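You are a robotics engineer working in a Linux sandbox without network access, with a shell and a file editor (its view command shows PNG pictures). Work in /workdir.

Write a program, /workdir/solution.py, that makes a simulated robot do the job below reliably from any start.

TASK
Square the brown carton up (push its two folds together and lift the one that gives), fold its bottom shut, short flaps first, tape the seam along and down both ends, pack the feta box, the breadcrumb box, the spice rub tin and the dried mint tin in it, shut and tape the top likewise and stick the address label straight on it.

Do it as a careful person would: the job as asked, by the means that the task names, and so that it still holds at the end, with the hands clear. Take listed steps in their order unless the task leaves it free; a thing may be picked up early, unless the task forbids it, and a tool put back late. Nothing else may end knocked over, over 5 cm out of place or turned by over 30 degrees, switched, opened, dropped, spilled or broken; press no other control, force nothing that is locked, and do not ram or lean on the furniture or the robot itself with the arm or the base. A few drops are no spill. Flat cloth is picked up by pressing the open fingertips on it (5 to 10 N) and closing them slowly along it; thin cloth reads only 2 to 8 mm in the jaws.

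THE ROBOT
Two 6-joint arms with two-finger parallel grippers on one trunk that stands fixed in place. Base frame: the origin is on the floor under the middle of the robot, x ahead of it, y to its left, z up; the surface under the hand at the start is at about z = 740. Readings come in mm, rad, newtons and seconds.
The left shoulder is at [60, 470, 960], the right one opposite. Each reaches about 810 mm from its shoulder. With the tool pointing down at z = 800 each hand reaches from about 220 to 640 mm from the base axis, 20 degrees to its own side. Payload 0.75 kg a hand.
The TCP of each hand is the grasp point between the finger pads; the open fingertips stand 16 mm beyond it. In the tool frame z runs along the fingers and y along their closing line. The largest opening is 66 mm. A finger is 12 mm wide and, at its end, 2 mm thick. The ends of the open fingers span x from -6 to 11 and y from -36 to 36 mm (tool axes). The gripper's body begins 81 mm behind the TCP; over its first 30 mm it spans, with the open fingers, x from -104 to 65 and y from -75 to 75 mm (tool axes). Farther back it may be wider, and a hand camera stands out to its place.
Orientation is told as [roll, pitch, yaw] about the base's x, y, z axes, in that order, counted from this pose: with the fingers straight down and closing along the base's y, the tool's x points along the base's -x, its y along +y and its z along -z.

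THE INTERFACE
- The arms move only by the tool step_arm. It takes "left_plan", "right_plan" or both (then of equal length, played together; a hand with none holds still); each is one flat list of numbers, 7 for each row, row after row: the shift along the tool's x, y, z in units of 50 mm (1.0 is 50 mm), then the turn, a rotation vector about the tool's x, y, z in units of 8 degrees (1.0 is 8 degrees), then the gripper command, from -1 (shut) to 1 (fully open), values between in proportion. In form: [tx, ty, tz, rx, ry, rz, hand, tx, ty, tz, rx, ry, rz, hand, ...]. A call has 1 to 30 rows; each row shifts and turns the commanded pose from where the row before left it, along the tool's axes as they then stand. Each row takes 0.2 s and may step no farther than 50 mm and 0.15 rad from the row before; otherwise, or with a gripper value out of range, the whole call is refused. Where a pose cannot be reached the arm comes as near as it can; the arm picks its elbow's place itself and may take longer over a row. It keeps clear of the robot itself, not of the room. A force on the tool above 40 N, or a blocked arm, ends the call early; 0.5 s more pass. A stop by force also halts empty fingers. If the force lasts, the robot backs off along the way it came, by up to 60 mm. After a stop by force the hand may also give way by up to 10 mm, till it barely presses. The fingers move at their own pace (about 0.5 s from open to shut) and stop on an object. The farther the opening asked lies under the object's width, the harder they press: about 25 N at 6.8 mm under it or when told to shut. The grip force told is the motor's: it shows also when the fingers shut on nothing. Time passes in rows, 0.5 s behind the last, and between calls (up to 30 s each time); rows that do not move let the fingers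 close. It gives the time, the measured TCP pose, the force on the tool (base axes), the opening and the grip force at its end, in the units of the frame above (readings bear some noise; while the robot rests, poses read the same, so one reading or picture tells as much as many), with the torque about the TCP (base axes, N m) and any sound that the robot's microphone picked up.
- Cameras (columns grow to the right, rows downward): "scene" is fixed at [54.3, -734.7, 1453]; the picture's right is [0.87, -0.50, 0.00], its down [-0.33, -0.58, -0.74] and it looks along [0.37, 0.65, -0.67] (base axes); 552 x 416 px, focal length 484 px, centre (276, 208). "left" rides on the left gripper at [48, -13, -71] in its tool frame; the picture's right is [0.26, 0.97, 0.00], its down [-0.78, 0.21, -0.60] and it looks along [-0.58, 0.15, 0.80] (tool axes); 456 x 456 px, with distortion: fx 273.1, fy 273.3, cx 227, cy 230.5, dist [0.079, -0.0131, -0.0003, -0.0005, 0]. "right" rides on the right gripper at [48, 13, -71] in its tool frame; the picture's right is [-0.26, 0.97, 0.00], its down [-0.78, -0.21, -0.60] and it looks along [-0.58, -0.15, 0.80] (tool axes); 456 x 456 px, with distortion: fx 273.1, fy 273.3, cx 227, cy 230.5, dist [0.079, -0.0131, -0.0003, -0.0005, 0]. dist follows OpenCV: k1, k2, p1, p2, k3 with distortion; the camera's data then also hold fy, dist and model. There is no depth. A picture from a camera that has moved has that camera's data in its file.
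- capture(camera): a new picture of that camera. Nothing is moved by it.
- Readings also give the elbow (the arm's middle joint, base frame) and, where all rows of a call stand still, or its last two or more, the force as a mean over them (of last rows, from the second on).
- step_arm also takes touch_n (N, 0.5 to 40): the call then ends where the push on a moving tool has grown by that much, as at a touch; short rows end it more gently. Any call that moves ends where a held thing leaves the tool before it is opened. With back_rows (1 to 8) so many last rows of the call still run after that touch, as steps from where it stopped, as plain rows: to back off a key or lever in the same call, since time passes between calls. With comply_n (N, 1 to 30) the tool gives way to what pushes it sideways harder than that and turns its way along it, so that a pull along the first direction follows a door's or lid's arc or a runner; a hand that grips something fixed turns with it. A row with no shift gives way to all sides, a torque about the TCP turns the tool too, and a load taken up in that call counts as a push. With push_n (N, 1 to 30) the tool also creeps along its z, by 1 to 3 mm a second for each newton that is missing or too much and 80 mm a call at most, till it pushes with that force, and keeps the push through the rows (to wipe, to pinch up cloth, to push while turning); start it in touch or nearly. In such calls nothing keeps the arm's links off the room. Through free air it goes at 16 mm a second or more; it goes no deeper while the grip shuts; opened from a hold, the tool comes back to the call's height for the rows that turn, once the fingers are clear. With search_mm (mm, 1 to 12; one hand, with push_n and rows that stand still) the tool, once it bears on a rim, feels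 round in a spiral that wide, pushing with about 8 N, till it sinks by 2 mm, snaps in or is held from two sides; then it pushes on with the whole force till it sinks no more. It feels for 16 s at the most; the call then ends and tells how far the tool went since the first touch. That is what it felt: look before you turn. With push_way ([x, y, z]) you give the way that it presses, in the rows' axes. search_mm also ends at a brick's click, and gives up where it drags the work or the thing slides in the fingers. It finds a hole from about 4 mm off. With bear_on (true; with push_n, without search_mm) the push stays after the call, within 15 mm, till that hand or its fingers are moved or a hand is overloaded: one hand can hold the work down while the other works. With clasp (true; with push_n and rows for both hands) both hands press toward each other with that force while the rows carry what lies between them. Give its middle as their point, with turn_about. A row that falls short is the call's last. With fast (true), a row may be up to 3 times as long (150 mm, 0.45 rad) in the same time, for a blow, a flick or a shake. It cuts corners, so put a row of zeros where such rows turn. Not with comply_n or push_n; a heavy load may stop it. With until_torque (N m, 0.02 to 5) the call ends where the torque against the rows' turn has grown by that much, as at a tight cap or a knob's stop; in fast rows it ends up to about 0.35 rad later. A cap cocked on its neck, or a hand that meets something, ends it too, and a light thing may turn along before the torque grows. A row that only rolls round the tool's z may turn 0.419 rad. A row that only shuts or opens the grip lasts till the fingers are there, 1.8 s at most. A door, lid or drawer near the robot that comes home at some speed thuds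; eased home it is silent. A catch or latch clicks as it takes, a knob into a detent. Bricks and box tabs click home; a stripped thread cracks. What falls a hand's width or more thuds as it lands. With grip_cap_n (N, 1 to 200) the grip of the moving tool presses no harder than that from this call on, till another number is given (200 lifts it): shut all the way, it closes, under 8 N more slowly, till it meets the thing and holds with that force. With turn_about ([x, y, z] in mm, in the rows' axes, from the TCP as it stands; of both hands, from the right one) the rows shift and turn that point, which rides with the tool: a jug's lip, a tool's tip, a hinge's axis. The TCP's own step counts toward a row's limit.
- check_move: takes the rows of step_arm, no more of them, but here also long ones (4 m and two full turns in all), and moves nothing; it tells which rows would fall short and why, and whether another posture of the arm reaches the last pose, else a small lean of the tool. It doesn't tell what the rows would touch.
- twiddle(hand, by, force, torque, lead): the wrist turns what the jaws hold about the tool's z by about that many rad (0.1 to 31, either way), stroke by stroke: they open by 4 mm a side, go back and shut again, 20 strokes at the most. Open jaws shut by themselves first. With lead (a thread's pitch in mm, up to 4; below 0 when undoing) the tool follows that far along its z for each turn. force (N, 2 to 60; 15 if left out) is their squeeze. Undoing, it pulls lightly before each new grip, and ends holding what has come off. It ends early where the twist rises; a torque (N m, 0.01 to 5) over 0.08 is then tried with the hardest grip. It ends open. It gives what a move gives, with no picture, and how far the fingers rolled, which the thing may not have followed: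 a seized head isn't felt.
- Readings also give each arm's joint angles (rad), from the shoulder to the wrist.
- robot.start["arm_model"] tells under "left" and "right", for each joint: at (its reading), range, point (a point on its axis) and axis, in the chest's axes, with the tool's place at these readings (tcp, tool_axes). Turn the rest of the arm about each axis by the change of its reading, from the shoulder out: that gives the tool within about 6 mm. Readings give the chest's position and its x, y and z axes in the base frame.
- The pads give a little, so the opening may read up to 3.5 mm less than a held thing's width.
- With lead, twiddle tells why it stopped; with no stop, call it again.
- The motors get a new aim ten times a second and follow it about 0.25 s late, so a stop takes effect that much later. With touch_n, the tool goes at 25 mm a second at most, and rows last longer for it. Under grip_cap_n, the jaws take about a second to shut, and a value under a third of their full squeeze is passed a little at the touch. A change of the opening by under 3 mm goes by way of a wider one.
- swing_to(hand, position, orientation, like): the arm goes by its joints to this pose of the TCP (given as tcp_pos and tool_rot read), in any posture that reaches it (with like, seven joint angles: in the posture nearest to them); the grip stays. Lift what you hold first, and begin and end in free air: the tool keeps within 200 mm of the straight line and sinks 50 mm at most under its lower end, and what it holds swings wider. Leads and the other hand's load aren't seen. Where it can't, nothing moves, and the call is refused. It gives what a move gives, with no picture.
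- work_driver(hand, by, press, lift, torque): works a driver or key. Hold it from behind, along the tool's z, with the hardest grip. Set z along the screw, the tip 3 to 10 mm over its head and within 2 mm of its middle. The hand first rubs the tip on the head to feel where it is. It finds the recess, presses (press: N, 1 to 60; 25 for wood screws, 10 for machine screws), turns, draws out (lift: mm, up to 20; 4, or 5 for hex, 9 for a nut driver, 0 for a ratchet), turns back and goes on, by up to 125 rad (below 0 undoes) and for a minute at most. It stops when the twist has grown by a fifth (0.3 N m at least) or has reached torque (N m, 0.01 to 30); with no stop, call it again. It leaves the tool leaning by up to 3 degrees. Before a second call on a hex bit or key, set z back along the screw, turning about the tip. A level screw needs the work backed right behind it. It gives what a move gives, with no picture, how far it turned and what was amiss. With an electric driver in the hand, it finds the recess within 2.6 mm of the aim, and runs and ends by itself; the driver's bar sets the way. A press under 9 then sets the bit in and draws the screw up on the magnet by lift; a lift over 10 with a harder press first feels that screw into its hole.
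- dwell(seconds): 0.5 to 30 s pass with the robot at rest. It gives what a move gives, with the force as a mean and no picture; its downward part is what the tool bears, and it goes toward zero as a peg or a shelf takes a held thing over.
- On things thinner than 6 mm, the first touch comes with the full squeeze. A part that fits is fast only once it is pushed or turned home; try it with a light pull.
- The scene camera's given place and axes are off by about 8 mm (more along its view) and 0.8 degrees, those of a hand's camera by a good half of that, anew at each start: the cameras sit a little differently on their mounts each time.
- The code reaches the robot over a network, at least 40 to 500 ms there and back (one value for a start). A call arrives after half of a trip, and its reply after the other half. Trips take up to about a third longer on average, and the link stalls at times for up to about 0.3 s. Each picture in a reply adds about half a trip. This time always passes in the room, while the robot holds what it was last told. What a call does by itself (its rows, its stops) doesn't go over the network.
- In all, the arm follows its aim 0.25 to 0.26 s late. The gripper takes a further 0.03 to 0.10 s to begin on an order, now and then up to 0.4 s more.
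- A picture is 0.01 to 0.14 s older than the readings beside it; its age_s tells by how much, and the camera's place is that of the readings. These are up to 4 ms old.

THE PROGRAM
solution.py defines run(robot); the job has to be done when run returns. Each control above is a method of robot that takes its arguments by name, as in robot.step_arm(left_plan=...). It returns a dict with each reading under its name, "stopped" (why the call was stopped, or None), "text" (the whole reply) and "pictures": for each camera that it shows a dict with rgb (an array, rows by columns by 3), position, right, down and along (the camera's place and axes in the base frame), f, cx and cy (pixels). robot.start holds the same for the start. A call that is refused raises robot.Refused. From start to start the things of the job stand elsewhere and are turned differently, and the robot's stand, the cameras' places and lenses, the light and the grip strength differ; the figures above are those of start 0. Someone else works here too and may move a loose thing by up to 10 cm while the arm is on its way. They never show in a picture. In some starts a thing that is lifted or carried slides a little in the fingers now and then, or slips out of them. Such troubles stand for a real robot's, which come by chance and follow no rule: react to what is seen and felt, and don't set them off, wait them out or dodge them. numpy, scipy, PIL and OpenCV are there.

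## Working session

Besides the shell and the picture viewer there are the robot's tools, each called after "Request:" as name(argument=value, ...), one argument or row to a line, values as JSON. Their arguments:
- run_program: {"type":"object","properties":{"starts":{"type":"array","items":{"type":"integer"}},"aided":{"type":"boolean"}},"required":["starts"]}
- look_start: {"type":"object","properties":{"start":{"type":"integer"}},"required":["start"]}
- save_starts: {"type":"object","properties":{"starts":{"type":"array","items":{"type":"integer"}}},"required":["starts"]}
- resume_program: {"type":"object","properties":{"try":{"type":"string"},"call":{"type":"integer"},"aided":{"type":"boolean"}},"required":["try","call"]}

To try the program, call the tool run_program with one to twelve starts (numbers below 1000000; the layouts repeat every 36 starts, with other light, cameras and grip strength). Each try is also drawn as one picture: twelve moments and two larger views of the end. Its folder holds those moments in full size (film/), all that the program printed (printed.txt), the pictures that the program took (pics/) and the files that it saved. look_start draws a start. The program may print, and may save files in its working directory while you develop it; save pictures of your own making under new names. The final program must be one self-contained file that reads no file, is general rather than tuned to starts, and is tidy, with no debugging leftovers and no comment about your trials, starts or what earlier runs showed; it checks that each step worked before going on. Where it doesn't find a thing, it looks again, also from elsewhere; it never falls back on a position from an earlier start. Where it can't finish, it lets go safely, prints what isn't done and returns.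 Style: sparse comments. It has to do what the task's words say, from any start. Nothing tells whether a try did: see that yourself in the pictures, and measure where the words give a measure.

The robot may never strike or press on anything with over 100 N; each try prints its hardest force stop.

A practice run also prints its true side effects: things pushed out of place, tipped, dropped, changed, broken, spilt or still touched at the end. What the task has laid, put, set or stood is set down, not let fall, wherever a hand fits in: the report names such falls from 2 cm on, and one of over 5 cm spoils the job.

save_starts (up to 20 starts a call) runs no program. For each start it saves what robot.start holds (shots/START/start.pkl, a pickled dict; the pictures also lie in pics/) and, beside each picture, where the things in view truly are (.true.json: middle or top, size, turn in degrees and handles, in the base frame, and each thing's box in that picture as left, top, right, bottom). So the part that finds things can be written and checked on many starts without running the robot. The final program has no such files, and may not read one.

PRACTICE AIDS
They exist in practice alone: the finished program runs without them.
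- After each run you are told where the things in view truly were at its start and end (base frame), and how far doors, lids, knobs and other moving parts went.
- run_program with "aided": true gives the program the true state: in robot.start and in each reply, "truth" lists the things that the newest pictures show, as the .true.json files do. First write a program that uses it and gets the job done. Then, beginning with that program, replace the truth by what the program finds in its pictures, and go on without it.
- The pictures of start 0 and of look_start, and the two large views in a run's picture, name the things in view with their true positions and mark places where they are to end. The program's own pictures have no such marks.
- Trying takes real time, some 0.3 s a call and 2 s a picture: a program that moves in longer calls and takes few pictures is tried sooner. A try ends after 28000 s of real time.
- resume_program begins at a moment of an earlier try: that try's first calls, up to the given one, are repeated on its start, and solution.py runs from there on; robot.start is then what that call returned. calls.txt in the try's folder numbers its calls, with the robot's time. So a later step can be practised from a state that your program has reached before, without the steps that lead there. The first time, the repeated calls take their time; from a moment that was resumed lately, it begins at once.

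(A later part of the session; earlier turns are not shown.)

Request:
run_program(
  starts=[205,216,218,220,222,224,226,228,229,233],
  aided=true,
)

```text
start 205: the program ran to its end; ended at 1187 s after 526 calls; force stops 0; side effects: none; picture: runs/075_start205/film.png
truly, at the start (base frame, mm): brown carton middle [460.0, -163.0, 742.0], turned -90.0 degrees; feta box middle [443.0, 239.0, 766.0], turned -92.0 degrees; brown carton inside top [415.0, -163.0, 823.0], turned -90.0 degrees; breadcrumb box middle [347.0, 243.0, 768.0], turned -92.0 degrees; spice rub tin middle [439.0, 129.0, 767.0], turned 178.0 degrees; dried mint tin middle [343.0, 133.0, 769.0], turned 178.0 degrees; address label middle [581.0, 60.0, 815.0], turned -90.0 degrees; brown carton front bottom flap middle [368.0, -163.0, 742.0], turned to 0.0 degrees (shut 90.0, open 0.0); brown carton left bottom flap middle [372.0, -128.0, 748.0], turned to 0.0 degrees (shut 90.0, open 0.0); goods board middle [393.0, 193.0, 744.0], turned 178.0 degrees; brown carton left wall middle [459.0, -128.0, 748.0], turned to 2.0 degrees (shut 90.0, open 0.0); brown carton back bottom flap middle [369.0, -323.0, 751.0], turned to 0.0 degrees (shut 90.0, open 0.0); brown carton back wall middle [460.0, -323.0, 751.0], turned to 178.0 degrees (shut 90.0, open 0.0); brown carton right bottom flap middle [373.0, -358.0, 745.0], turned to -0.0 degrees (shut 90.0, open 0.0); brown carton right wall middle [461.0, -358.0, 745.0], turned to 2.0 degrees (shut 90.0, open 0.0); brown carton left top flap middle [547.0, -127.0, 748.0], turned to 0.0 degrees (shut 90.0, open 0.0)
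truly, at the end (base frame, mm): brown carton middle [448.0, -174.0, 792.0], turned -52.0 degrees; address label middle [353.0, -249.0, 845.0], turned -142.0 degrees; brown carton right top flap middle [429.0, -285.0, 839.0], turned to 90.0 degrees (shut 90.0, open 0.0); brown carton back top flap middle [351.0, -250.0, 843.0], turned to 90.3 degrees (shut 90.0, open 0.0); brown carton front top flap middle [415.0, -198.0, 843.0], turned to 90.2 degrees (shut 90.0, open 0.0); brown carton right wall middle [454.0, -317.0, 792.0], turned to 89.4 degrees (shut 90.0, open 0.0); brown carton back wall middle [319.0, -275.0, 792.0], turned to 90.6 degrees (shut 90.0, open 0.0); brown carton left top flap middle [337.0, -164.0, 839.0], turned to 90.0 degrees (shut 90.0, open 0.0); red tape gun middle [447.0, -569.0, 769.0], turned -1.0 degrees; goods board middle [393.0, 193.0, 744.0], turned 178.0 degrees; brown carton left wall middle [312.0, -132.0, 792.0], turned to 89.4 degrees (shut 90.0, open 0.0)
truly, parts that move: brown carton front bottom flap turns from 90 (shut) to 0 (open) degrees: 0 at the start, 0 to 90.3 on the way, 90 at the end; brown carton left bottom flap turns from 90 (shut) to 0 (open) degrees: 0 at the start, 0 to 141.8 on the way, 89.8 at the end; brown carton left wall turns from 90 (shut) to 0 (open) degrees: 2 at the start, 2 to 135 on the way, 89.4 at the end; brown carton back bottom flap turns from 90 (shut) to 0 (open) degrees: 0 at the start, 0 to 90.4 on the way, 90 at the end; brown carton back wall turns from 90 (shut) to 0 (open) degrees: 178 at the start, 45 to 178 on the way, 90.6 at the end; brown carton right bottom flap turns from 90 (shut) to 0 (open) degrees: -0 at the start, -0 to 143.3 on the way, 89.8 at the end; brown carton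 right wall turns from 90 (shut) to 0 (open) degrees: 2 at the start, 2 to 135 on the way, 89.4 at the end; brown carton left top flap turns from 90 (shut) to 0 (open) degrees: 0 at the start, 0 to 144.2 on the way, 90 at the end
D9@523/1178s

start 216: the program ran to its end; ended at 1038 s after 545 calls; force stops 0; side effects: none; picture: runs/075_start216/film.png
truly, at the start (base frame, mm): brown carton middle [440.0, -204.0, 742.0], turned -118.0 degrees; feta box middle [331.0, 144.0, 766.0], turned 2.0 degrees; brown carton inside top [401.0, -182.0, 823.0], turned -118.0 degrees; breadcrumb box middle [335.0, 49.0, 768.0], turned 2.0 degrees; spice rub tin middle [441.0, 148.0, 767.0], turned -88.0 degrees; dried mint tin middle [445.0, 52.0, 769.0], turned -88.0 degrees; address label middle [571.0, 67.0, 815.0], turned -104.0 degrees; goods board middle [381.0, 98.0, 744.0], turned -88.0 degrees; brown carton back bottom flap middle [284.0, -301.0, 751.0], turned to 0.0 degrees (shut 90.0, open 0.0); brown carton back wall middle [364.0, -344.0, 751.0], turned to 178.0 degrees (shut 90.0, open 0.0); brown carton front bottom flap middle [360.0, -160.0, 742.0], turned to 0.0 degrees (shut 90.0, open 0.0); brown carton left bottom flap middle [380.0, -131.0, 748.0], turned to 0.0 degrees (shut 90.0, open 0.0); brown carton left wall middle [457.0, -173.0, 748.0], turned to 2.0 degrees (shut 90.0, open 0.0); brown carton back top flap middle [444.0, -388.0, 751.0], turned to 0.0 degrees (shut 90.0, open 0.0); brown carton front top flap middle [520.0, -247.0, 742.0], turned to 0.0 degrees (shut 90.0, open 0.0); brown carton left top flap middle [534.0, -214.0, 748.0], turned to 0.0 degrees (shut 90.0, open 0.0)
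truly, at the end (base frame, mm): brown carton middle [463.0, -178.0, 792.0], turned -53.0 degrees; address label middle [370.0, -252.0, 845.0], turned -142.0 degrees; brown carton right top flap middle [445.0, -290.0, 839.0], turned to 90.0 degrees (shut 90.0, open 0.0); brown carton back top flap middle [368.0, -255.0, 843.0], turned to 90.3 degrees (shut 90.0, open 0.0); brown carton front top flap middle [431.0, -202.0, 843.0], turned to 90.2 degrees (shut 90.0, open 0.0); brown carton back wall middle [335.0, -280.0, 792.0], turned to 91.4 degrees (shut 90.0, open 0.0); brown carton right wall middle [470.0, -322.0, 792.0], turned to 88.6 degrees (shut 90.0, open 0.0); brown carton left top flap middle [354.0, -168.0, 839.0], turned to 90.0 degrees (shut 90.0, open 0.0); brown carton left wall middle [328.0, -136.0, 792.0], turned to 88.6 degrees (shut 90.0, open 0.0); red tape gun middle [463.0, -579.0, 769.0], turned -26.0 degrees
truly, parts that move: brown carton back bottom flap turns from 90 (shut) to 0 (open) degrees: 0 at the start, 0 to 90.3 on the way, 90 at the end; brown carton back wall turns from 90 (shut) to 0 (open) degrees: 178 at the start, 45 to 178 on the way, 91.4 at the end; brown carton front bottom flap turns from 90 (shut) to 0 (open) degrees: 0 at the start, 0 to 90.3 on the way, 90 at the end; brown carton left bottom flap turns from 90 (shut) to 0 (open) degrees: 0 at the start, 0 to 144.3 on the way, 89.8 at the end; brown carton left wall turns from 90 (shut) to 0 (open) degrees: 2 at the start, 2 to 135.1 on the way, 88.6 at the end; brown carton back top flap turns from 90 (shut) to 0 (open) degrees: 0 at the start, -90.3 to 90.3 on the way, 90.3 at the end; brown carton front top flap turns from 90 (shut) to 0 (open) degrees: 0 at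 the start, -97.3 to 90.3 on the way, 90.2 at the end; brown carton left top flap turns from 90 (shut) to 0 (open) degrees: 0 at the start, 0 to 144.2 on the way, 90 at the end
D9@542/1032s

start 218: the program ran to its end; ended at 1137 s after 513 calls; force stops 0; side effects: none; picture: runs/075_start218/film.png
truly, at the start (base frame, mm): brown carton middle [451.0, -222.0, 742.0], turned -92.0 degrees; feta box middle [296.0, 18.0, 766.0], turned 81.0 degrees; brown carton inside top [406.0, -221.0, 823.0], turned -92.0 degrees; breadcrumb box middle [390.0, 2.0, 768.0], turned 81.0 degrees; spice rub tin middle [314.0, 126.0, 767.0], turned -9.0 degrees; dried mint tin middle [409.0, 110.0, 769.0], turned -9.0 degrees; address label middle [581.0, -40.0, 815.0], turned -90.0 degrees; goods board middle [351.0, 57.0, 744.0], turned -9.0 degrees; brown carton back wall middle [445.0, -382.0, 751.0], turned to 178.0 degrees (shut 90.0, open 0.0); brown carton front bottom flap middle [360.0, -219.0, 742.0], turned to 0.0 degrees (shut 90.0, open 0.0); brown carton back bottom flap middle [354.0, -379.0, 751.0], turned to 0.0 degrees (shut 90.0, open 0.0); brown carton left wall middle [452.0, -187.0, 748.0], turned to 2.0 degrees (shut 90.0, open 0.0); brown carton left bottom flap middle [365.0, -184.0, 748.0], turned to 0.0 degrees (shut 90.0, open 0.0); brown carton front top flap middle [542.0, -226.0, 742.0], turned to 0.0 degrees (shut 90.0, open 0.0); brown carton back top flap middle [536.0, -385.0, 751.0], turned to 0.0 degrees (shut 90.0, open 0.0); brown carton left top flap middle [539.0, -190.0, 748.0], turned to 0.0 degrees (shut 90.0, open 0.0)
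truly, at the end (base frame, mm): brown carton middle [463.0, -182.0, 792.0], turned -54.0 degrees; address label middle [422.0, -210.0, 846.0], turned -146.0 degrees; brown carton right top flap middle [441.0, -293.0, 839.0], turned to 90.0 degrees (shut 90.0, open 0.0); brown carton back top flap middle [365.0, -256.0, 843.0], turned to 90.0 degrees (shut 90.0, open 0.0); brown carton front top flap middle [430.0, -205.0, 843.0], turned to 90.3 degrees (shut 90.0, open 0.0); brown carton back wall middle [332.0, -280.0, 792.0], turned to 91.4 degrees (shut 90.0, open 0.0); brown carton right wall middle [465.0, -326.0, 792.0], turned to 88.6 degrees (shut 90.0, open 0.0); brown carton left top flap middle [354.0, -168.0, 839.0], turned to 90.0 degrees (shut 90.0, open 0.0); brown carton left wall middle [329.0, -136.0, 792.0], turned to 88.6 degrees (shut 90.0, open 0.0); red tape gun middle [444.0, -671.0, 769.0], turned -1.0 degrees
truly, parts that move: brown carton back wall turns from 90 (shut) to 0 (open) degrees: 178 at the start, 45 to 178 on the way, 91.4 at the end; brown carton front bottom flap turns from 90 (shut) to 0 (open) degrees: 0 at the start, 0 to 90.3 on the way, 90 at the end; brown carton back bottom flap turns from 90 (shut) to 0 (open) degrees: 0 at the start, -1.3 to 90.3 on the way, 90 at the end; brown carton left wall turns from 90 (shut) to 0 (open) degrees: 2 at the start, 2 to 135.1 on the way, 88.6 at the end; brown carton left bottom flap turns from 90 (shut) to 0 (open) degrees: 0 at the start, 0 to 144.4 on the way, 89.7 at the end; brown carton front top flap turns from 90 (shut) to 0 (open) degrees: 0 at the start, -92.7 to 90.3 on the way, 90.3 at the end; brown carton back top flap turns from 90 (shut) to 0 (open) degrees: 0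 at the start, -86.2 to 90.3 on the way, 90 at the end; brown carton left top flap turns from 90 (shut) to 0 (open) degrees: 0 at the start, 0 to 143.9 on the way, 90 at the end
Trouble: the spice rub tin does not show where it was
D9@510/1128s

start 220: the program ran to its end; ended at 1278 s after 598 calls; force stops 0; side effects: none; picture: runs/075_start220/film.png
truly, at the start (base frame, mm): brown carton middle [433.0, -84.0, 742.0], turned -85.0 degrees; feta box middle [333.0, 263.0, 766.0], turned -11.0 degrees; brown carton inside top [388.0, -89.0, 823.0], turned -85.0 degrees; breadcrumb box middle [316.0, 168.0, 768.0], turned -11.0 degrees; spice rub tin middle [441.0, 242.0, 767.0], turned -101.0 degrees; dried mint tin middle [424.0, 148.0, 769.0], turned -101.0 degrees; address label middle [593.0, 173.0, 815.0], turned -107.0 degrees; goods board middle [372.0, 207.0, 744.0], turned -101.0 degrees; brown carton left bottom flap middle [342.0, -58.0, 748.0], turned to 0.0 degrees (shut 90.0, open 0.0); brown carton front bottom flap middle [342.0, -93.0, 742.0], turned to 0.0 degrees (shut 90.0, open 0.0); brown carton left wall middle [429.0, -49.0, 748.0], turned to 2.0 degrees (shut 90.0, open 0.0); brown carton back bottom flap middle [357.0, -252.0, 751.0], turned to 0.0 degrees (shut 90.0, open 0.0); brown carton back wall middle [448.0, -244.0, 751.0], turned to 178.0 degrees (shut 90.0, open 0.0); brown carton left top flap middle [516.0, -41.0, 748.0], turned to 0.0 degrees (shut 90.0, open 0.0); brown carton front top flap middle [524.0, -76.0, 742.0], turned to 0.0 degrees (shut 90.0, open 0.0); label feeder middle [618.0, 165.0, 777.0], turned -107.0 degrees
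truly, at the end (base frame, mm): brown carton middle [453.0, -166.0, 792.0], turned -53.0 degrees; address label middle [359.0, -239.0, 845.0], turned -142.0 degrees; brown carton right top flap middle [434.0, -278.0, 839.0], turned to 90.0 degrees (shut 90.0, open 0.0); brown carton back top flap middle [357.0, -242.0, 843.0], turned to 90.3 degrees (shut 90.0, open 0.0); brown carton front top flap middle [420.0, -190.0, 843.0], turned to 90.2 degrees (shut 90.0, open 0.0); brown carton right wall middle [459.0, -310.0, 792.0], turned to 88.8 degrees (shut 90.0, open 0.0); brown carton back wall middle [324.0, -267.0, 792.0], turned to 91.2 degrees (shut 90.0, open 0.0); brown carton left top flap middle [343.0, -155.0, 839.0], turned to 90.0 degrees (shut 90.0, open 0.0); red tape gun middle [475.0, -505.0, 769.0], turned 18.0 degrees; goods board middle [372.0, 207.0, 744.0], turned -101.0 degrees; brown carton left wall middle [318.0, -123.0, 792.0], turned to 88.8 degrees (shut 90.0, open 0.0)
truly, parts that move: brown carton left bottom flap turns from 90 (shut) to 0 (open) degrees: 0 at the start, 0 to 144.5 on the way, 89.8 at the end; brown carton front bottom flap turns from 90 (shut) to 0 (open) degrees: 0 at the start, 0 to 90.3 on the way, 90 at the end; brown carton left wall turns from 90 (shut) to 0 (open) degrees: 2 at the start, 2 to 135 on the way, 88.8 at the end; brown carton back bottom flap turns from 90 (shut) to 0 (open) degrees: 0 at the start, 0 to 90.4 on the way, 90 at the end; brown carton back wall turns from 90 (shut) to 0 (open) degrees: 178 at the start, 45 to 178 on the way, 91.2 at the end; brown carton left top flap turns from 90 (shut) to 0 (open) degrees: 0 at the start, 0 to 144.5 on the way, 90 at the end; brown carton front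 top flap turns from 90 (shut) to 0 (open) degrees: 0 at the start, -95.8 to 90.3 on the way, 90.2 at the end; brown carton back top flap turns from 90 (shut) to 0 (open) degrees: 0 at the start, -88.9 to 90.3 on the way, 90.3 at the end
250 STOP ['pick_up']
Trouble: stopped in row 4 (left hand): the held thing left the tool; the commanded pose is now the measured one
D9@595/1270s

start 222: the program ran to its end; ended at 1266 s after 608 calls; force stops 0; side effects: none; picture: runs/075_start222/film.png
truly, at the start (base frame, mm): brown carton middle [406.0, -197.0, 742.0], turned -61.0 degrees; feta box middle [337.0, 238.0, 766.0], turned -1.0 degrees; brown carton inside top [367.0, -219.0, 823.0], turned -61.0 degrees; breadcrumb box middle [336.0, 142.0, 768.0], turned -1.0 degrees; spice rub tin middle [447.0, 237.0, 767.0], turned -91.0 degrees; dried mint tin middle [446.0, 141.0, 769.0], turned -91.0 degrees; address label middle [587.0, 88.0, 815.0], turned -86.0 degrees; brown carton left wall middle [389.0, -167.0, 748.0], turned to 2.0 degrees (shut 90.0, open 0.0); brown carton left top flap middle [465.0, -124.0, 748.0], turned to 0.0 degrees (shut 90.0, open 0.0); brown carton front top flap middle [486.0, -153.0, 742.0], turned to 0.0 degrees (shut 90.0, open 0.0); brown carton left bottom flap middle [313.0, -209.0, 748.0], turned to 0.0 degrees (shut 90.0, open 0.0); brown carton front bottom flap middle [326.0, -242.0, 742.0], turned to 0.0 degrees (shut 90.0, open 0.0); brown carton back wall middle [483.0, -337.0, 751.0], turned to 178.0 degrees (shut 90.0, open 0.0); brown carton back top flap middle [563.0, -293.0, 751.0], turned to 0.0 degrees (shut 90.0, open 0.0); brown carton back bottom flap middle [404.0, -381.0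, 751.0], turned to 0.0 degrees (shut 90.0, open 0.0); brown carton right wall middle [501.0, -368.0, 745.0], turned to 2.0 degrees (shut 90.0, open 0.0)
truly, at the end (base frame, mm): brown carton middle [460.0, -163.0, 792.0], turned -54.0 degrees; address label middle [370.0, -236.0, 845.0], turned -143.0 degrees; brown carton right top flap middle [440.0, -275.0, 839.0], turned to 90.0 degrees (shut 90.0, open 0.0); brown carton back top flap middle [364.0, -240.0, 843.0], turned to 90.3 degrees (shut 90.0, open 0.0); brown carton right wall middle [465.0, -308.0, 792.0], turned to 88.2 degrees (shut 90.0, open 0.0); brown carton front top flap middle [427.0, -187.0, 843.0], turned to 90.2 degrees (shut 90.0, open 0.0); brown carton back wall middle [331.0, -264.0, 792.0], turned to 91.8 degrees (shut 90.0, open 0.0); brown carton left top flap middle [351.0, -151.0, 839.0], turned to 90.0 degrees (shut 90.0, open 0.0); red tape gun middle [429.0, -554.0, 769.0], turned -9.0 degrees; goods board middle [385.0, 189.0, 744.0], turned -91.0 degrees; brown carton left wall middle [326.0, -119.0, 792.0], turned to 88.2 degrees (shut 90.0, open 0.0)
truly, parts that move: brown carton left wall turns from 90 (shut) to 0 (open) degrees: 2 at the start, 2 to 135.1 on the way, 88.2 at the end; brown carton left top flap turns from 90 (shut) to 0 (open) degrees: 0 at the start, 0 to 144.5 on the way, 90 at the end; brown carton front top flap turns from 90 (shut) to 0 (open) degrees: 0 at the start, -101 to 90.3 on the way, 90.2 at the end; brown carton left bottom flap turns from 90 (shut) to 0 (open) degrees: 0 at the start, 0 to 144.4 on the way, 89.8 at the end; brown carton front bottom flap turns from 90 (shut) to 0 (open) degrees: 0 at the start, 0 to 90.3 on the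 way, 90 at the end; brown carton back wall turns from 90 (shut) to 0 (open) degrees: 178 at the start, 45 to 178 on the way, 91.8 at the end; brown carton back top flap turns from 90 (shut) to 0 (open) degrees: 0 at the start, -93.9 to 90.3 on the way, 90.3 at the end; brown carton back bottom flap turns from 90 (shut) to 0 (open) degrees: 0 at the start, 0 to 90.3 on the way, 90 at the end
D9@605/1258s

start 224: the program ran to its end; ended at 1147 s after 545 calls; force stops 0; side effects: none; picture: runs/075_start224/film.png
truly, at the start (base frame, mm): brown carton middle [498.0, -216.0, 742.0], turned -104.0 degrees; feta box middle [431.0, 212.0, 766.0], turned -94.0 degrees; brown carton inside top [454.0, -205.0, 823.0], turned -104.0 degrees; breadcrumb box middle [335.0, 218.0, 768.0], turned -94.0 degrees; spice rub tin middle [424.0, 102.0, 767.0], turned 176.0 degrees; dried mint tin middle [328.0, 108.0, 769.0], turned 176.0 degrees; address label middle [570.0, 53.0, 815.0], turned -60.0 degrees; brown carton left bottom flap middle [421.0, -161.0, 748.0], turned to 0.0 degrees (shut 90.0, open 0.0); brown carton front bottom flap middle [409.0, -194.0, 742.0], turned to 0.0 degrees (shut 90.0, open 0.0); brown carton left wall middle [506.0, -182.0, 748.0], turned to 2.0 degrees (shut 90.0, open 0.0); brown carton back bottom flap middle [371.0, -349.0, 751.0], turned to 0.0 degrees (shut 90.0, open 0.0); goods board middle [380.0, 167.0, 744.0], turned 176.0 degrees; brown carton back wall middle [460.0, -371.0, 751.0], turned to 178.0 degrees (shut 90.0, open 0.0); brown carton left top flap middle [591.0, -202.0, 748.0], turned to 0.0 degrees (shut 90.0, open 0.0); brown carton front top flap middle [587.0, -237.0, 742.0], turned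 to 0.0 degrees (shut 90.0, open 0.0); label feeder middle [592.0, 66.0, 777.0], turned -60.0 degrees
truly, at the end (base frame, mm): brown carton middle [464.0, -168.0, 792.0], turned -54.0 degrees; address label middle [422.0, -198.0, 845.0], turned -147.0 degrees; brown carton right top flap middle [443.0, -280.0, 839.0], turned to 90.0 degrees (shut 90.0, open 0.0); brown carton back top flap middle [366.0, -244.0, 843.0], turned to 90.0 degrees (shut 90.0, open 0.0); brown carton front top flap middle [431.0, -192.0, 843.0], turned to 90.3 degrees (shut 90.0, open 0.0); brown carton back wall middle [334.0, -268.0, 792.0], turned to 91.3 degrees (shut 90.0, open 0.0); brown carton right wall middle [468.0, -312.0, 792.0], turned to 88.7 degrees (shut 90.0, open 0.0); brown carton left top flap middle [354.0, -156.0, 839.0], turned to 90.0 degrees (shut 90.0, open 0.0); red tape gun middle [457.0, -556.0, 769.0], turned -9.0 degrees; brown carton left wall middle [329.0, -124.0, 792.0], turned to 88.7 degrees (shut 90.0, open 0.0); goods board middle [380.0, 167.0, 744.0], turned 176.0 degrees
truly, parts that move: brown carton left bottom flap turns from 90 (shut) to 0 (open) degrees: 0 at the start, 0 to 144.3 on the way, 89.8 at the end; brown carton front bottom flap turns from 90 (shut) to 0 (open) degrees: 0 at the start, -0.1 to 90.4 on the way, 90 at the end; brown carton left wall turns from 90 (shut) to 0 (open) degrees: 2 at the start, 2 to 135 on the way, 88.7 at the end; brown carton back bottom flap turns from 90 (shut) to 0 (open) degrees: 0 at the start, 0 to 90.3 on the way, 90 at the end; brown carton back wall turns from 90 (shut) to 0 (open) degrees: 178 at the start, 45 to 178 on the way, 91.3 at the end; brown carton left top flap turns from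 90 (shut) to 0 (open) degrees: 0 at the start, 0 to 144.2 on the way, 90 at the end; brown carton front top flap turns from 90 (shut) to 0 (open) degrees: 0 at the start, -96.1 to 90.3 on the way, 90.3 at the end; brown carton back top flap turns from 90 (shut) to 0 (open) degrees: 0 at the start, -90.9 to 90.3 on the way, 90 at the end
Trouble: the breadcrumb box does not show where it was
D9@542/1140s

start 226: the program ran to its end; ended at 1034 s after 502 calls; force stops 8, the hardest at 48 N; side effects: none; picture: runs/075_start226/film.png
truly, at the start (base frame, mm): brown carton middle [420.0, -121.0, 742.0], turned -71.0 degrees; feta box middle [411.0, 109.0, 766.0], turned -178.0 degrees; brown carton inside top [377.0, -136.0, 823.0], turned -71.0 degrees; breadcrumb box middle [407.0, 205.0, 768.0], turned -178.0 degrees; spice rub tin middle [301.0, 105.0, 767.0], turned 92.0 degrees; dried mint tin middle [297.0, 201.0, 769.0], turned 92.0 degrees; address label middle [572.0, 143.0, 815.0], turned -95.0 degrees; goods board middle [361.0, 155.0, 744.0], turned 92.0 degrees; brown carton left wall middle [408.0, -88.0, 748.0], turned to 2.0 degrees (shut 90.0, open 0.0); brown carton left bottom flap middle [325.0, -117.0, 748.0], turned to 0.0 degrees (shut 90.0, open 0.0); brown carton left top flap middle [491.0, -59.0, 748.0], turned to 0.0 degrees (shut 90.0, open 0.0); brown carton front bottom flap middle [333.0, -151.0, 742.0], turned to 0.0 degrees (shut 90.0, open 0.0); label feeder middle [597.0, 140.0, 777.0], turned -95.0 degrees; brown carton front top flap middle [506.0, -91.0, 742.0], turned to 0.0 degrees (shut 90.0, open 0.0); brown carton back bottom flap middle [386.0, -302.0, 751.0], turned to 0.0 degrees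 (shut 90.0, open 0.0); brown carton back wall middle [472.0, -272.0, 751.0], turned to 178.0 degrees (shut 90.0, open 0.0)
truly, at the end (base frame, mm): brown carton middle [447.0, -169.0, 792.0], turned -52.0 degrees; feta box middle [379.0, -24.0, 758.0], turned -180.0 degrees; brown carton inside top [383.0, -220.0, 748.0], turned -52.0 degrees; breadcrumb box middle [358.0, -244.0, 764.0], turned -141.0 degrees; spice rub tin middle [420.0, -193.0, 763.0], turned 70.0 degrees; dried mint tin middle [420.0, -193.0, 803.0], turned 131.0 degrees; address label middle [572.0, 143.0, 815.0], turned -95.0 degrees; brown carton right top flap middle [457.0, -313.0, 880.0], turned to 0.0 degrees (shut 90.0, open 0.0); brown carton back top flap middle [296.0, -293.0, 869.0], turned to -50.7 degrees (shut 90.0, open 0.0); brown carton right wall middle [456.0, -313.0, 793.0], turned to 88.7 degrees (shut 90.0, open 0.0); brown carton back wall middle [321.0, -273.0, 793.0], turned to 91.3 degrees (shut 90.0, open 0.0); brown carton left top flap middle [312.0, -130.0, 880.0], turned to 1.0 degrees (shut 90.0, open 0.0); brown carton front top flap middle [474.0, -149.0, 866.0], turned to -55.9 degrees (shut 90.0, open 0.0); brown carton right bottom flap middle [431.0, -282.0, 746.0], turned to 89.8 degrees (shut 90.0, open 0.0); brown carton back bottom flap middle [353.0, -248.0, 742.0], turned to 89.9 degrees (shut 90.0, open 0.0); brown carton left wall middle [312.0, -130.0, 793.0], turned to 88.7 degrees (shut 90.0, open 0.0)
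truly, parts that move: brown carton left wall turns from 90 (shut) to 0 (open) degrees: 2 at the start, 2 to 135.1 on the way, 88.7 at the end; brown carton left bottom flap turns from 90 (shut) to 0 (open) degrees: 0 at the start, 0 to 143.4 on the way, 89.8 at the end; brown carton left top flap turns from 90 (shut) to 0 (open) degrees: 0 at the start, -1.4 to 5.7 on the way, 1 at the end; brown carton front bottom flap turns from 90 (shut) to 0 (open) degrees: 0 at the start, 0 to 90.3 on the way, 90.1 at the end; brown carton front top flap turns from 90 (shut) to 0 (open) degrees: 0 at the start, -96.8 to 0.9 on the way, -55.9 at the end; brown carton back bottom flap turns from 90 (shut) to 0 (open) degrees: 0 at the start, 0 to 90.3 on the way, 89.9 at the end; brown carton back wall turns from 90 (shut) to 0 (open) degrees: 178 at the start, 45 to 178 on the way, 91.3 at the end; brown carton back top flap turns from 90 (shut) to 0 (open) degrees: 0 at the start, -88.3 to 1.6 on the way, -50.7 at the end
Trouble: the feta box does not show where it was
404 STOP ['shove']
Trouble: stopped in row 1 (right hand): the force on the tool passed its limit at 42 N (the readings are from after the stop); the commanded pose is now the measured one
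417 STOP ['shove']
Trouble: stopped in row 1 (right hand): the force on the tool passed its limit at 43 N (the readings are from after the stop); the commanded pose is now the measured one
429 STOP ['shove']
Trouble: stopped in row 1 (right hand): the force on the tool passed its limit at 43 N (the readings are from after the stop); the commanded pose is now the measured one
442 STOP ['shove']
Trouble: stopped in row 1 (right hand): the force on the tool passed its limit at 41 N (the readings are from after the stop); the commanded pose is now the measured one
454 STOP ['shove']
Trouble: stopped in row 1 (right hand): the force on the tool passed its limit at 42 N (the readings are from after the stop); the commanded pose is now the measured one
467 STOP ['shove']
Trouble: stopped in row 1 (right hand): the force on the tool passed its limit at 48 N (the readings are from after the stop); the commanded pose is now the measured one
479 STOP ['shove']
Trouble: stopped in row 1 (right hand): the force on the tool passed its limit at 44 N (the readings are from after the stop); the commanded pose is now the measured one
491 STOP ['shove']
Trouble: stopped in row 1 (right hand): the force on the tool passed its limit at 46 N (the readings are from after the stop); the commanded pose is now the measured one
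499 FAILED the feta box is out of reach ['fill', 'pack_all']

start 228: the program ran to its end; ended at 1252 s after 537 calls; force stops 0; side effects: none; picture: runs/075_start228/film.png
truly, at the start (base frame, mm): brown carton middle [471.0, -127.0, 742.0], turned -119.0 degrees; feta box middle [392.0, 209.0, 766.0], turned 177.0 degrees; brown carton inside top [432.0, -106.0, 823.0], turned -119.0 degrees; breadcrumb box middle [397.0, 304.0, 768.0], turned 177.0 degrees; spice rub tin middle [283.0, 214.0, 767.0], turned 87.0 degrees; dried mint tin middle [288.0, 310.0, 769.0], turned 87.0 degrees; address label middle [579.0, 149.0, 815.0], turned -108.0 degrees; brown carton left bottom flap middle [411.0, -54.0, 748.0], turned to 0.0 degrees (shut 90.0, open 0.0); brown carton front bottom flap middle [390.0, -83.0, 742.0], turned to 0.0 degrees (shut 90.0, open 0.0); brown carton left wall middle [488.0, -96.0, 748.0], turned to 2.0 degrees (shut 90.0, open 0.0); brown carton back bottom flap middle [314.0, -224.0, 751.0], turned to 0.0 degrees (shut 90.0, open 0.0); brown carton right bottom flap middle [301.0, -257.0, 745.0], turned to -0.0 degrees (shut 90.0, open 0.0); brown carton back wall middle [394.0, -268.0, 751.0], turned to 178.0 degrees (shut 90.0, open 0.0); goods board middle [347.0, 259.0, 744.0], turned 87.0 degrees; brown carton left top flap middle [564.0, -138.0, 748.0], turned to 0.0 degrees (shut 90.0, open 0.0); brown carton right wall middle [377.0, -299.0, 745.0], turned to 2.0 degrees (shut 90.0, open 0.0)
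truly, at the end (base frame, mm): brown carton middle [447.0, -165.0, 792.0], turned -53.0 degrees; address label middle [352.0, -237.0, 845.0], turned -142.0 degrees; brown carton right top flap middle [427.0, -276.0, 839.0], turned to 90.0 degrees (shut 90.0, open 0.0); brown carton back top flap middle [350.0, -240.0, 843.0], turned to 90.2 degrees (shut 90.0, open 0.0); brown carton front top flap middle [414.0, -189.0, 843.0], turned to 90.2 degrees (shut 90.0, open 0.0); brown carton right wall middle [452.0, -308.0, 792.0], turned to 89.1 degrees (shut 90.0, open 0.0); brown carton back wall middle [317.0, -265.0, 792.0], turned to 90.9 degrees (shut 90.0, open 0.0); brown carton left top flap middle [337.0, -153.0, 839.0], turned to 90.0 degrees (shut 90.0, open 0.0); red tape gun middle [470.0, -487.0, 769.0], turned -24.0 degrees; goods board middle [347.0, 259.0, 744.0], turned 87.0 degrees; brown carton left wall middle [312.0, -121.0, 792.0], turned to 89.1 degrees (shut 90.0, open 0.0)
truly, parts that move: brown carton left bottom flap turns from 90 (shut) to 0 (open) degrees: 0 at the start, 0 to 144.1 on the way, 89.8 at the end; brown carton front bottom flap turns from 90 (shut) to 0 (open) degrees: 0 at the start, 0 to 90.3 on the way, 90 at the end; brown carton left wall turns from 90 (shut) to 0 (open) degrees: 2 at the start, 2 to 135 on the way, 89.1 at the end; brown carton back bottom flap turns from 90 (shut) to 0 (open) degrees: 0 at the start, 0 to 90.3 on the way, 90 at the end; brown carton right bottom flap turns from 90 (shut) to 0 (open) degrees: -0 at the start, -0 to 144.3 on the way, 89.8 at the end; brown carton back wall turns from 90 (shut) to 0 (open) degrees: 178 at the start, 45 to 178 on the way, 90.9 at the end; brown carton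 left top flap turns from 90 (shut) to 0 (open) degrees: 0 at the start, 0 to 144.2 on the way, 90 at the end; brown carton right wall turns from 90 (shut) to 0 (open) degrees: 2 at the start, 2 to 135 on the way, 89.1 at the end
D9@534/1242s

start 229: the program ran to its end; ended at 1094 s after 576 calls; force stops 0; side effects: none; picture: runs/075_start229/film.png
truly, at the start (base frame, mm): brown carton middle [477.0, -154.0, 742.0], turned -74.0 degrees; feta box middle [385.0, 123.0, 766.0], turned 95.0 degrees; brown carton inside top [434.0, -166.0, 823.0], turned -74.0 degrees; breadcrumb box middle [481.0, 131.0, 768.0], turned 95.0 degrees; spice rub tin middle [376.0, 233.0, 767.0], turned 5.0 degrees; dried mint tin middle [472.0, 240.0, 769.0], turned 5.0 degrees; address label middle [637.0, 98.0, 815.0], turned -91.0 degrees; goods board middle [429.0, 175.0, 744.0], turned 5.0 degrees; brown carton left bottom flap middle [383.0, -144.0, 748.0], turned to 0.0 degrees (shut 90.0, open 0.0); brown carton front bottom flap middle [389.0, -179.0, 742.0], turned to 0.0 degrees (shut 90.0, open 0.0); brown carton left wall middle [467.0, -120.0, 748.0], turned to 2.0 degrees (shut 90.0, open 0.0); brown carton left top flap middle [551.0, -96.0, 748.0], turned to 0.0 degrees (shut 90.0, open 0.0); brown carton back bottom flap middle [434.0, -333.0, 751.0], turned to 0.0 degrees (shut 90.0, open 0.0); brown carton front top flap middle [565.0, -128.0, 742.0], turned to 0.0 degrees (shut 90.0, open 0.0); label feeder middle [663.0, 97.0, 777.0], turned -91.0 degrees; brown carton back wall middle [522.0, -307.0, 751.0], turned to 178.0 degrees (shut 90.0, open 0.0)
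truly, at the end (base frame, mm): brown carton middle [462.0, -175.0, 792.0], turned -51.0 degrees; address label middle [369.0, -249.0, 845.0], turned -140.0 degrees; brown carton back top flap middle [368.0, -254.0, 843.0], turned to 90.3 degrees (shut 90.0, open 0.0); brown carton right top flap middle [446.0, -287.0, 839.0], turned to 90.0 degrees (shut 90.0, open 0.0); brown carton front top flap middle [430.0, -201.0, 843.0], turned to 90.2 degrees (shut 90.0, open 0.0); brown carton back wall middle [336.0, -279.0, 792.0], turned to 90.9 degrees (shut 90.0, open 0.0); brown carton right wall middle [472.0, -318.0, 792.0], turned to 89.1 degrees (shut 90.0, open 0.0); brown carton left top flap middle [352.0, -168.0, 839.0], turned to 90.0 degrees (shut 90.0, open 0.0); red tape gun middle [460.0, -569.0, 769.0], turned 2.0 degrees; brown carton left wall middle [326.0, -136.0, 792.0], turned to 89.1 degrees (shut 90.0, open 0.0); goods board middle [429.0, 175.0, 744.0], turned 5.0 degrees
truly, parts that move: brown carton left bottom flap turns from 90 (shut) to 0 (open) degrees: 0 at the start, 0 to 144.8 on the way, 89.8 at the end; brown carton front bottom flap turns from 90 (shut) to 0 (open) degrees: 0 at the start, 0 to 90.3 on the way, 90 at the end; brown carton left wall turns from 90 (shut) to 0 (open) degrees: 2 at the start, 2 to 135 on the way, 89.1 at the end; brown carton left top flap turns from 90 (shut) to 0 (open) degrees: 0 at the start, 0 to 144.1 on the way, 90 at the end; brown carton back bottom flap turns from 90 (shut) to 0 (open) degrees: 0 at the start, 0 to 90.3 on the way, 90 at the end; brown carton front top flap turns from 90 (shut) to 0 (open) degrees: 0 at the start, -96 to 90.3 on the way, 90.2 at the end; brown carton back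 wall turns from 90 (shut) to 0 (open) degrees: 178 at the start, 45 to 178 on the way, 90.9 at the end; brown carton right bottom flap turns from 90 (shut) to 0 (open) degrees: -0 at the start, -0 to 143.3 on the way, 89.8 at the end
251 STOP ['pick_up']
Trouble: stopped in row 4 (left hand): the held thing left the tool; the commanded pose is now the measured one
Trouble: the feta box does not show where it was
D9@573/1087s

start 233: the program ran to its end; ended at 559 s after 236 calls; force stops 0; side effects: none; picture: runs/075_start233/film.png
truly, at the start (base frame, mm): brown carton middle [490.0, -151.0, 742.0], turned -111.0 degrees; feta box middle [459.0, 255.0, 766.0], turned -78.0 degrees; brown carton inside top [449.0, -134.0, 823.0], turned -111.0 degrees; breadcrumb box middle [366.0, 234.0, 768.0], turned -78.0 degrees; spice rub tin middle [483.0, 148.0, 767.0], turned -168.0 degrees; dried mint tin middle [390.0, 127.0, 769.0], turned -168.0 degrees; address label middle [642.0, 87.0, 815.0], turned -85.0 degrees; goods board middle [423.0, 198.0, 744.0], turned -168.0 degrees; brown carton left bottom flap middle [422.0, -86.0, 748.0], turned to 0.0 degrees (shut 90.0, open 0.0); brown carton front bottom flap middle [405.0, -117.0, 742.0], turned to 0.0 degrees (shut 90.0, open 0.0); brown carton back bottom flap middle [347.0, -266.0, 751.0], turned to 0.0 degrees (shut 90.0, open 0.0); brown carton left wall middle [503.0, -118.0, 748.0], turned to 2.0 degrees (shut 90.0, open 0.0); label feeder middle [668.0, 89.0, 777.0], turned -85.0 degrees; brown carton right bottom flap middle [338.0, -300.0, 745.0], turned to -0.0 degrees (shut 90.0, open 0.0); brown carton back wall middle [432.0, -300.0, 751.0], turned to 178.0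 degrees (shut 90.0, open 0.0); brown carton right wall middle [419.0, -332.0, 745.0], turned to 2.0 degrees (shut 90.0, open 0.0)
truly, at the end (base frame, mm): brown carton middle [335.0, -274.0, 871.0], turned -45.0 degrees; feta box middle [459.0, 255.0, 766.0], turned -78.0 degrees; brown carton inside top [393.0, -217.0, 916.0], turned -45.0 degrees; breadcrumb box middle [366.0, 234.0, 768.0], turned -78.0 degrees; spice rub tin middle [483.0, 148.0, 767.0], turned -168.0 degrees; dried mint tin middle [390.0, 127.0, 769.0], turned -168.0 degrees; brown carton front bottom flap middle [364.0, -246.0, 922.0], turned to 90.3 degrees (shut 90.0, open 0.0); brown carton right bottom flap middle [448.0, -271.0, 918.0], turned to 90.0 degrees (shut 90.0, open 0.0); brown carton right wall middle [477.0, -300.0, 871.0], turned to 88.8 degrees (shut 90.0, open 0.0); brown carton back bottom flap middle [424.0, -190.0, 922.0], turned to 90.3 degrees (shut 90.0, open 0.0); brown carton left bottom flap middle [339.0, -164.0, 918.0], turned to 90.0 degrees (shut 90.0, open 0.0); brown carton front top flap middle [335.0, -274.0, 780.0], turned to -0.0 degrees (shut 90.0, open 0.0); brown carton right top flap middle [476.0, -300.0, 784.0], turned to 1.0 degrees (shut 90.0, open 0.0); brown carton left wall middle [311.0, -135.0, 871.0], turned to 88.8 degrees (shut 90.0, open 0.0); goods board middle [423.0, 198.0, 744.0], turned -168.0 degrees
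truly, parts that move: brown carton left bottom flap turns from 90 (shut) to 0 (open) degrees: 0 at the start, 0 to 144.3 on the way, 90 at the end; brown carton front bottom flap turns from 90 (shut) to 0 (open) degrees: 0 at the start, 0 to 90.4 on the way, 90.3 at the end; brown carton back bottom flap turns from 90 (shut) to 0 (open) degrees: 0 at the start, 0 to 90.4 on the way, 90.3 at the end; brown carton left wall turns from 90 (shut) to 0 (open) degrees: 2 at the start, 2 to 135 on the way, 88.8 at the end; brown carton right bottom flap turns from 90 (shut) to 0 (open) degrees: -0 at the start, -0 to 143.7 on the way, 90 at the end; brown carton back wall turns from 90 (shut) to 0 (open) degrees: 178 at the start, 45 to 178 on the way, 91.2 at the end; brown carton right wall turns from 90 (shut) to 0 (open) degrees: 2 at the start, 2 to 135 on the way, 88.8 at the end; brown carton left top flap turns from 90 (shut) to 0 (open) degrees: 0 at the start, 0 to 0 on the way, 0 at the end
173 SOUND ['cross_edge'] snap, rip
175 SOUND ['tear_off'] snap
Trouble: the tape does not run along the seam
217 STOP ['start_tape']
Trouble: stopped in row 5 (right hand): the held thing left the tool; the commanded pose is now the measured one
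232 FAILED the tape gun is not in sight ['tape', 'tape_seam', 'locate']
```

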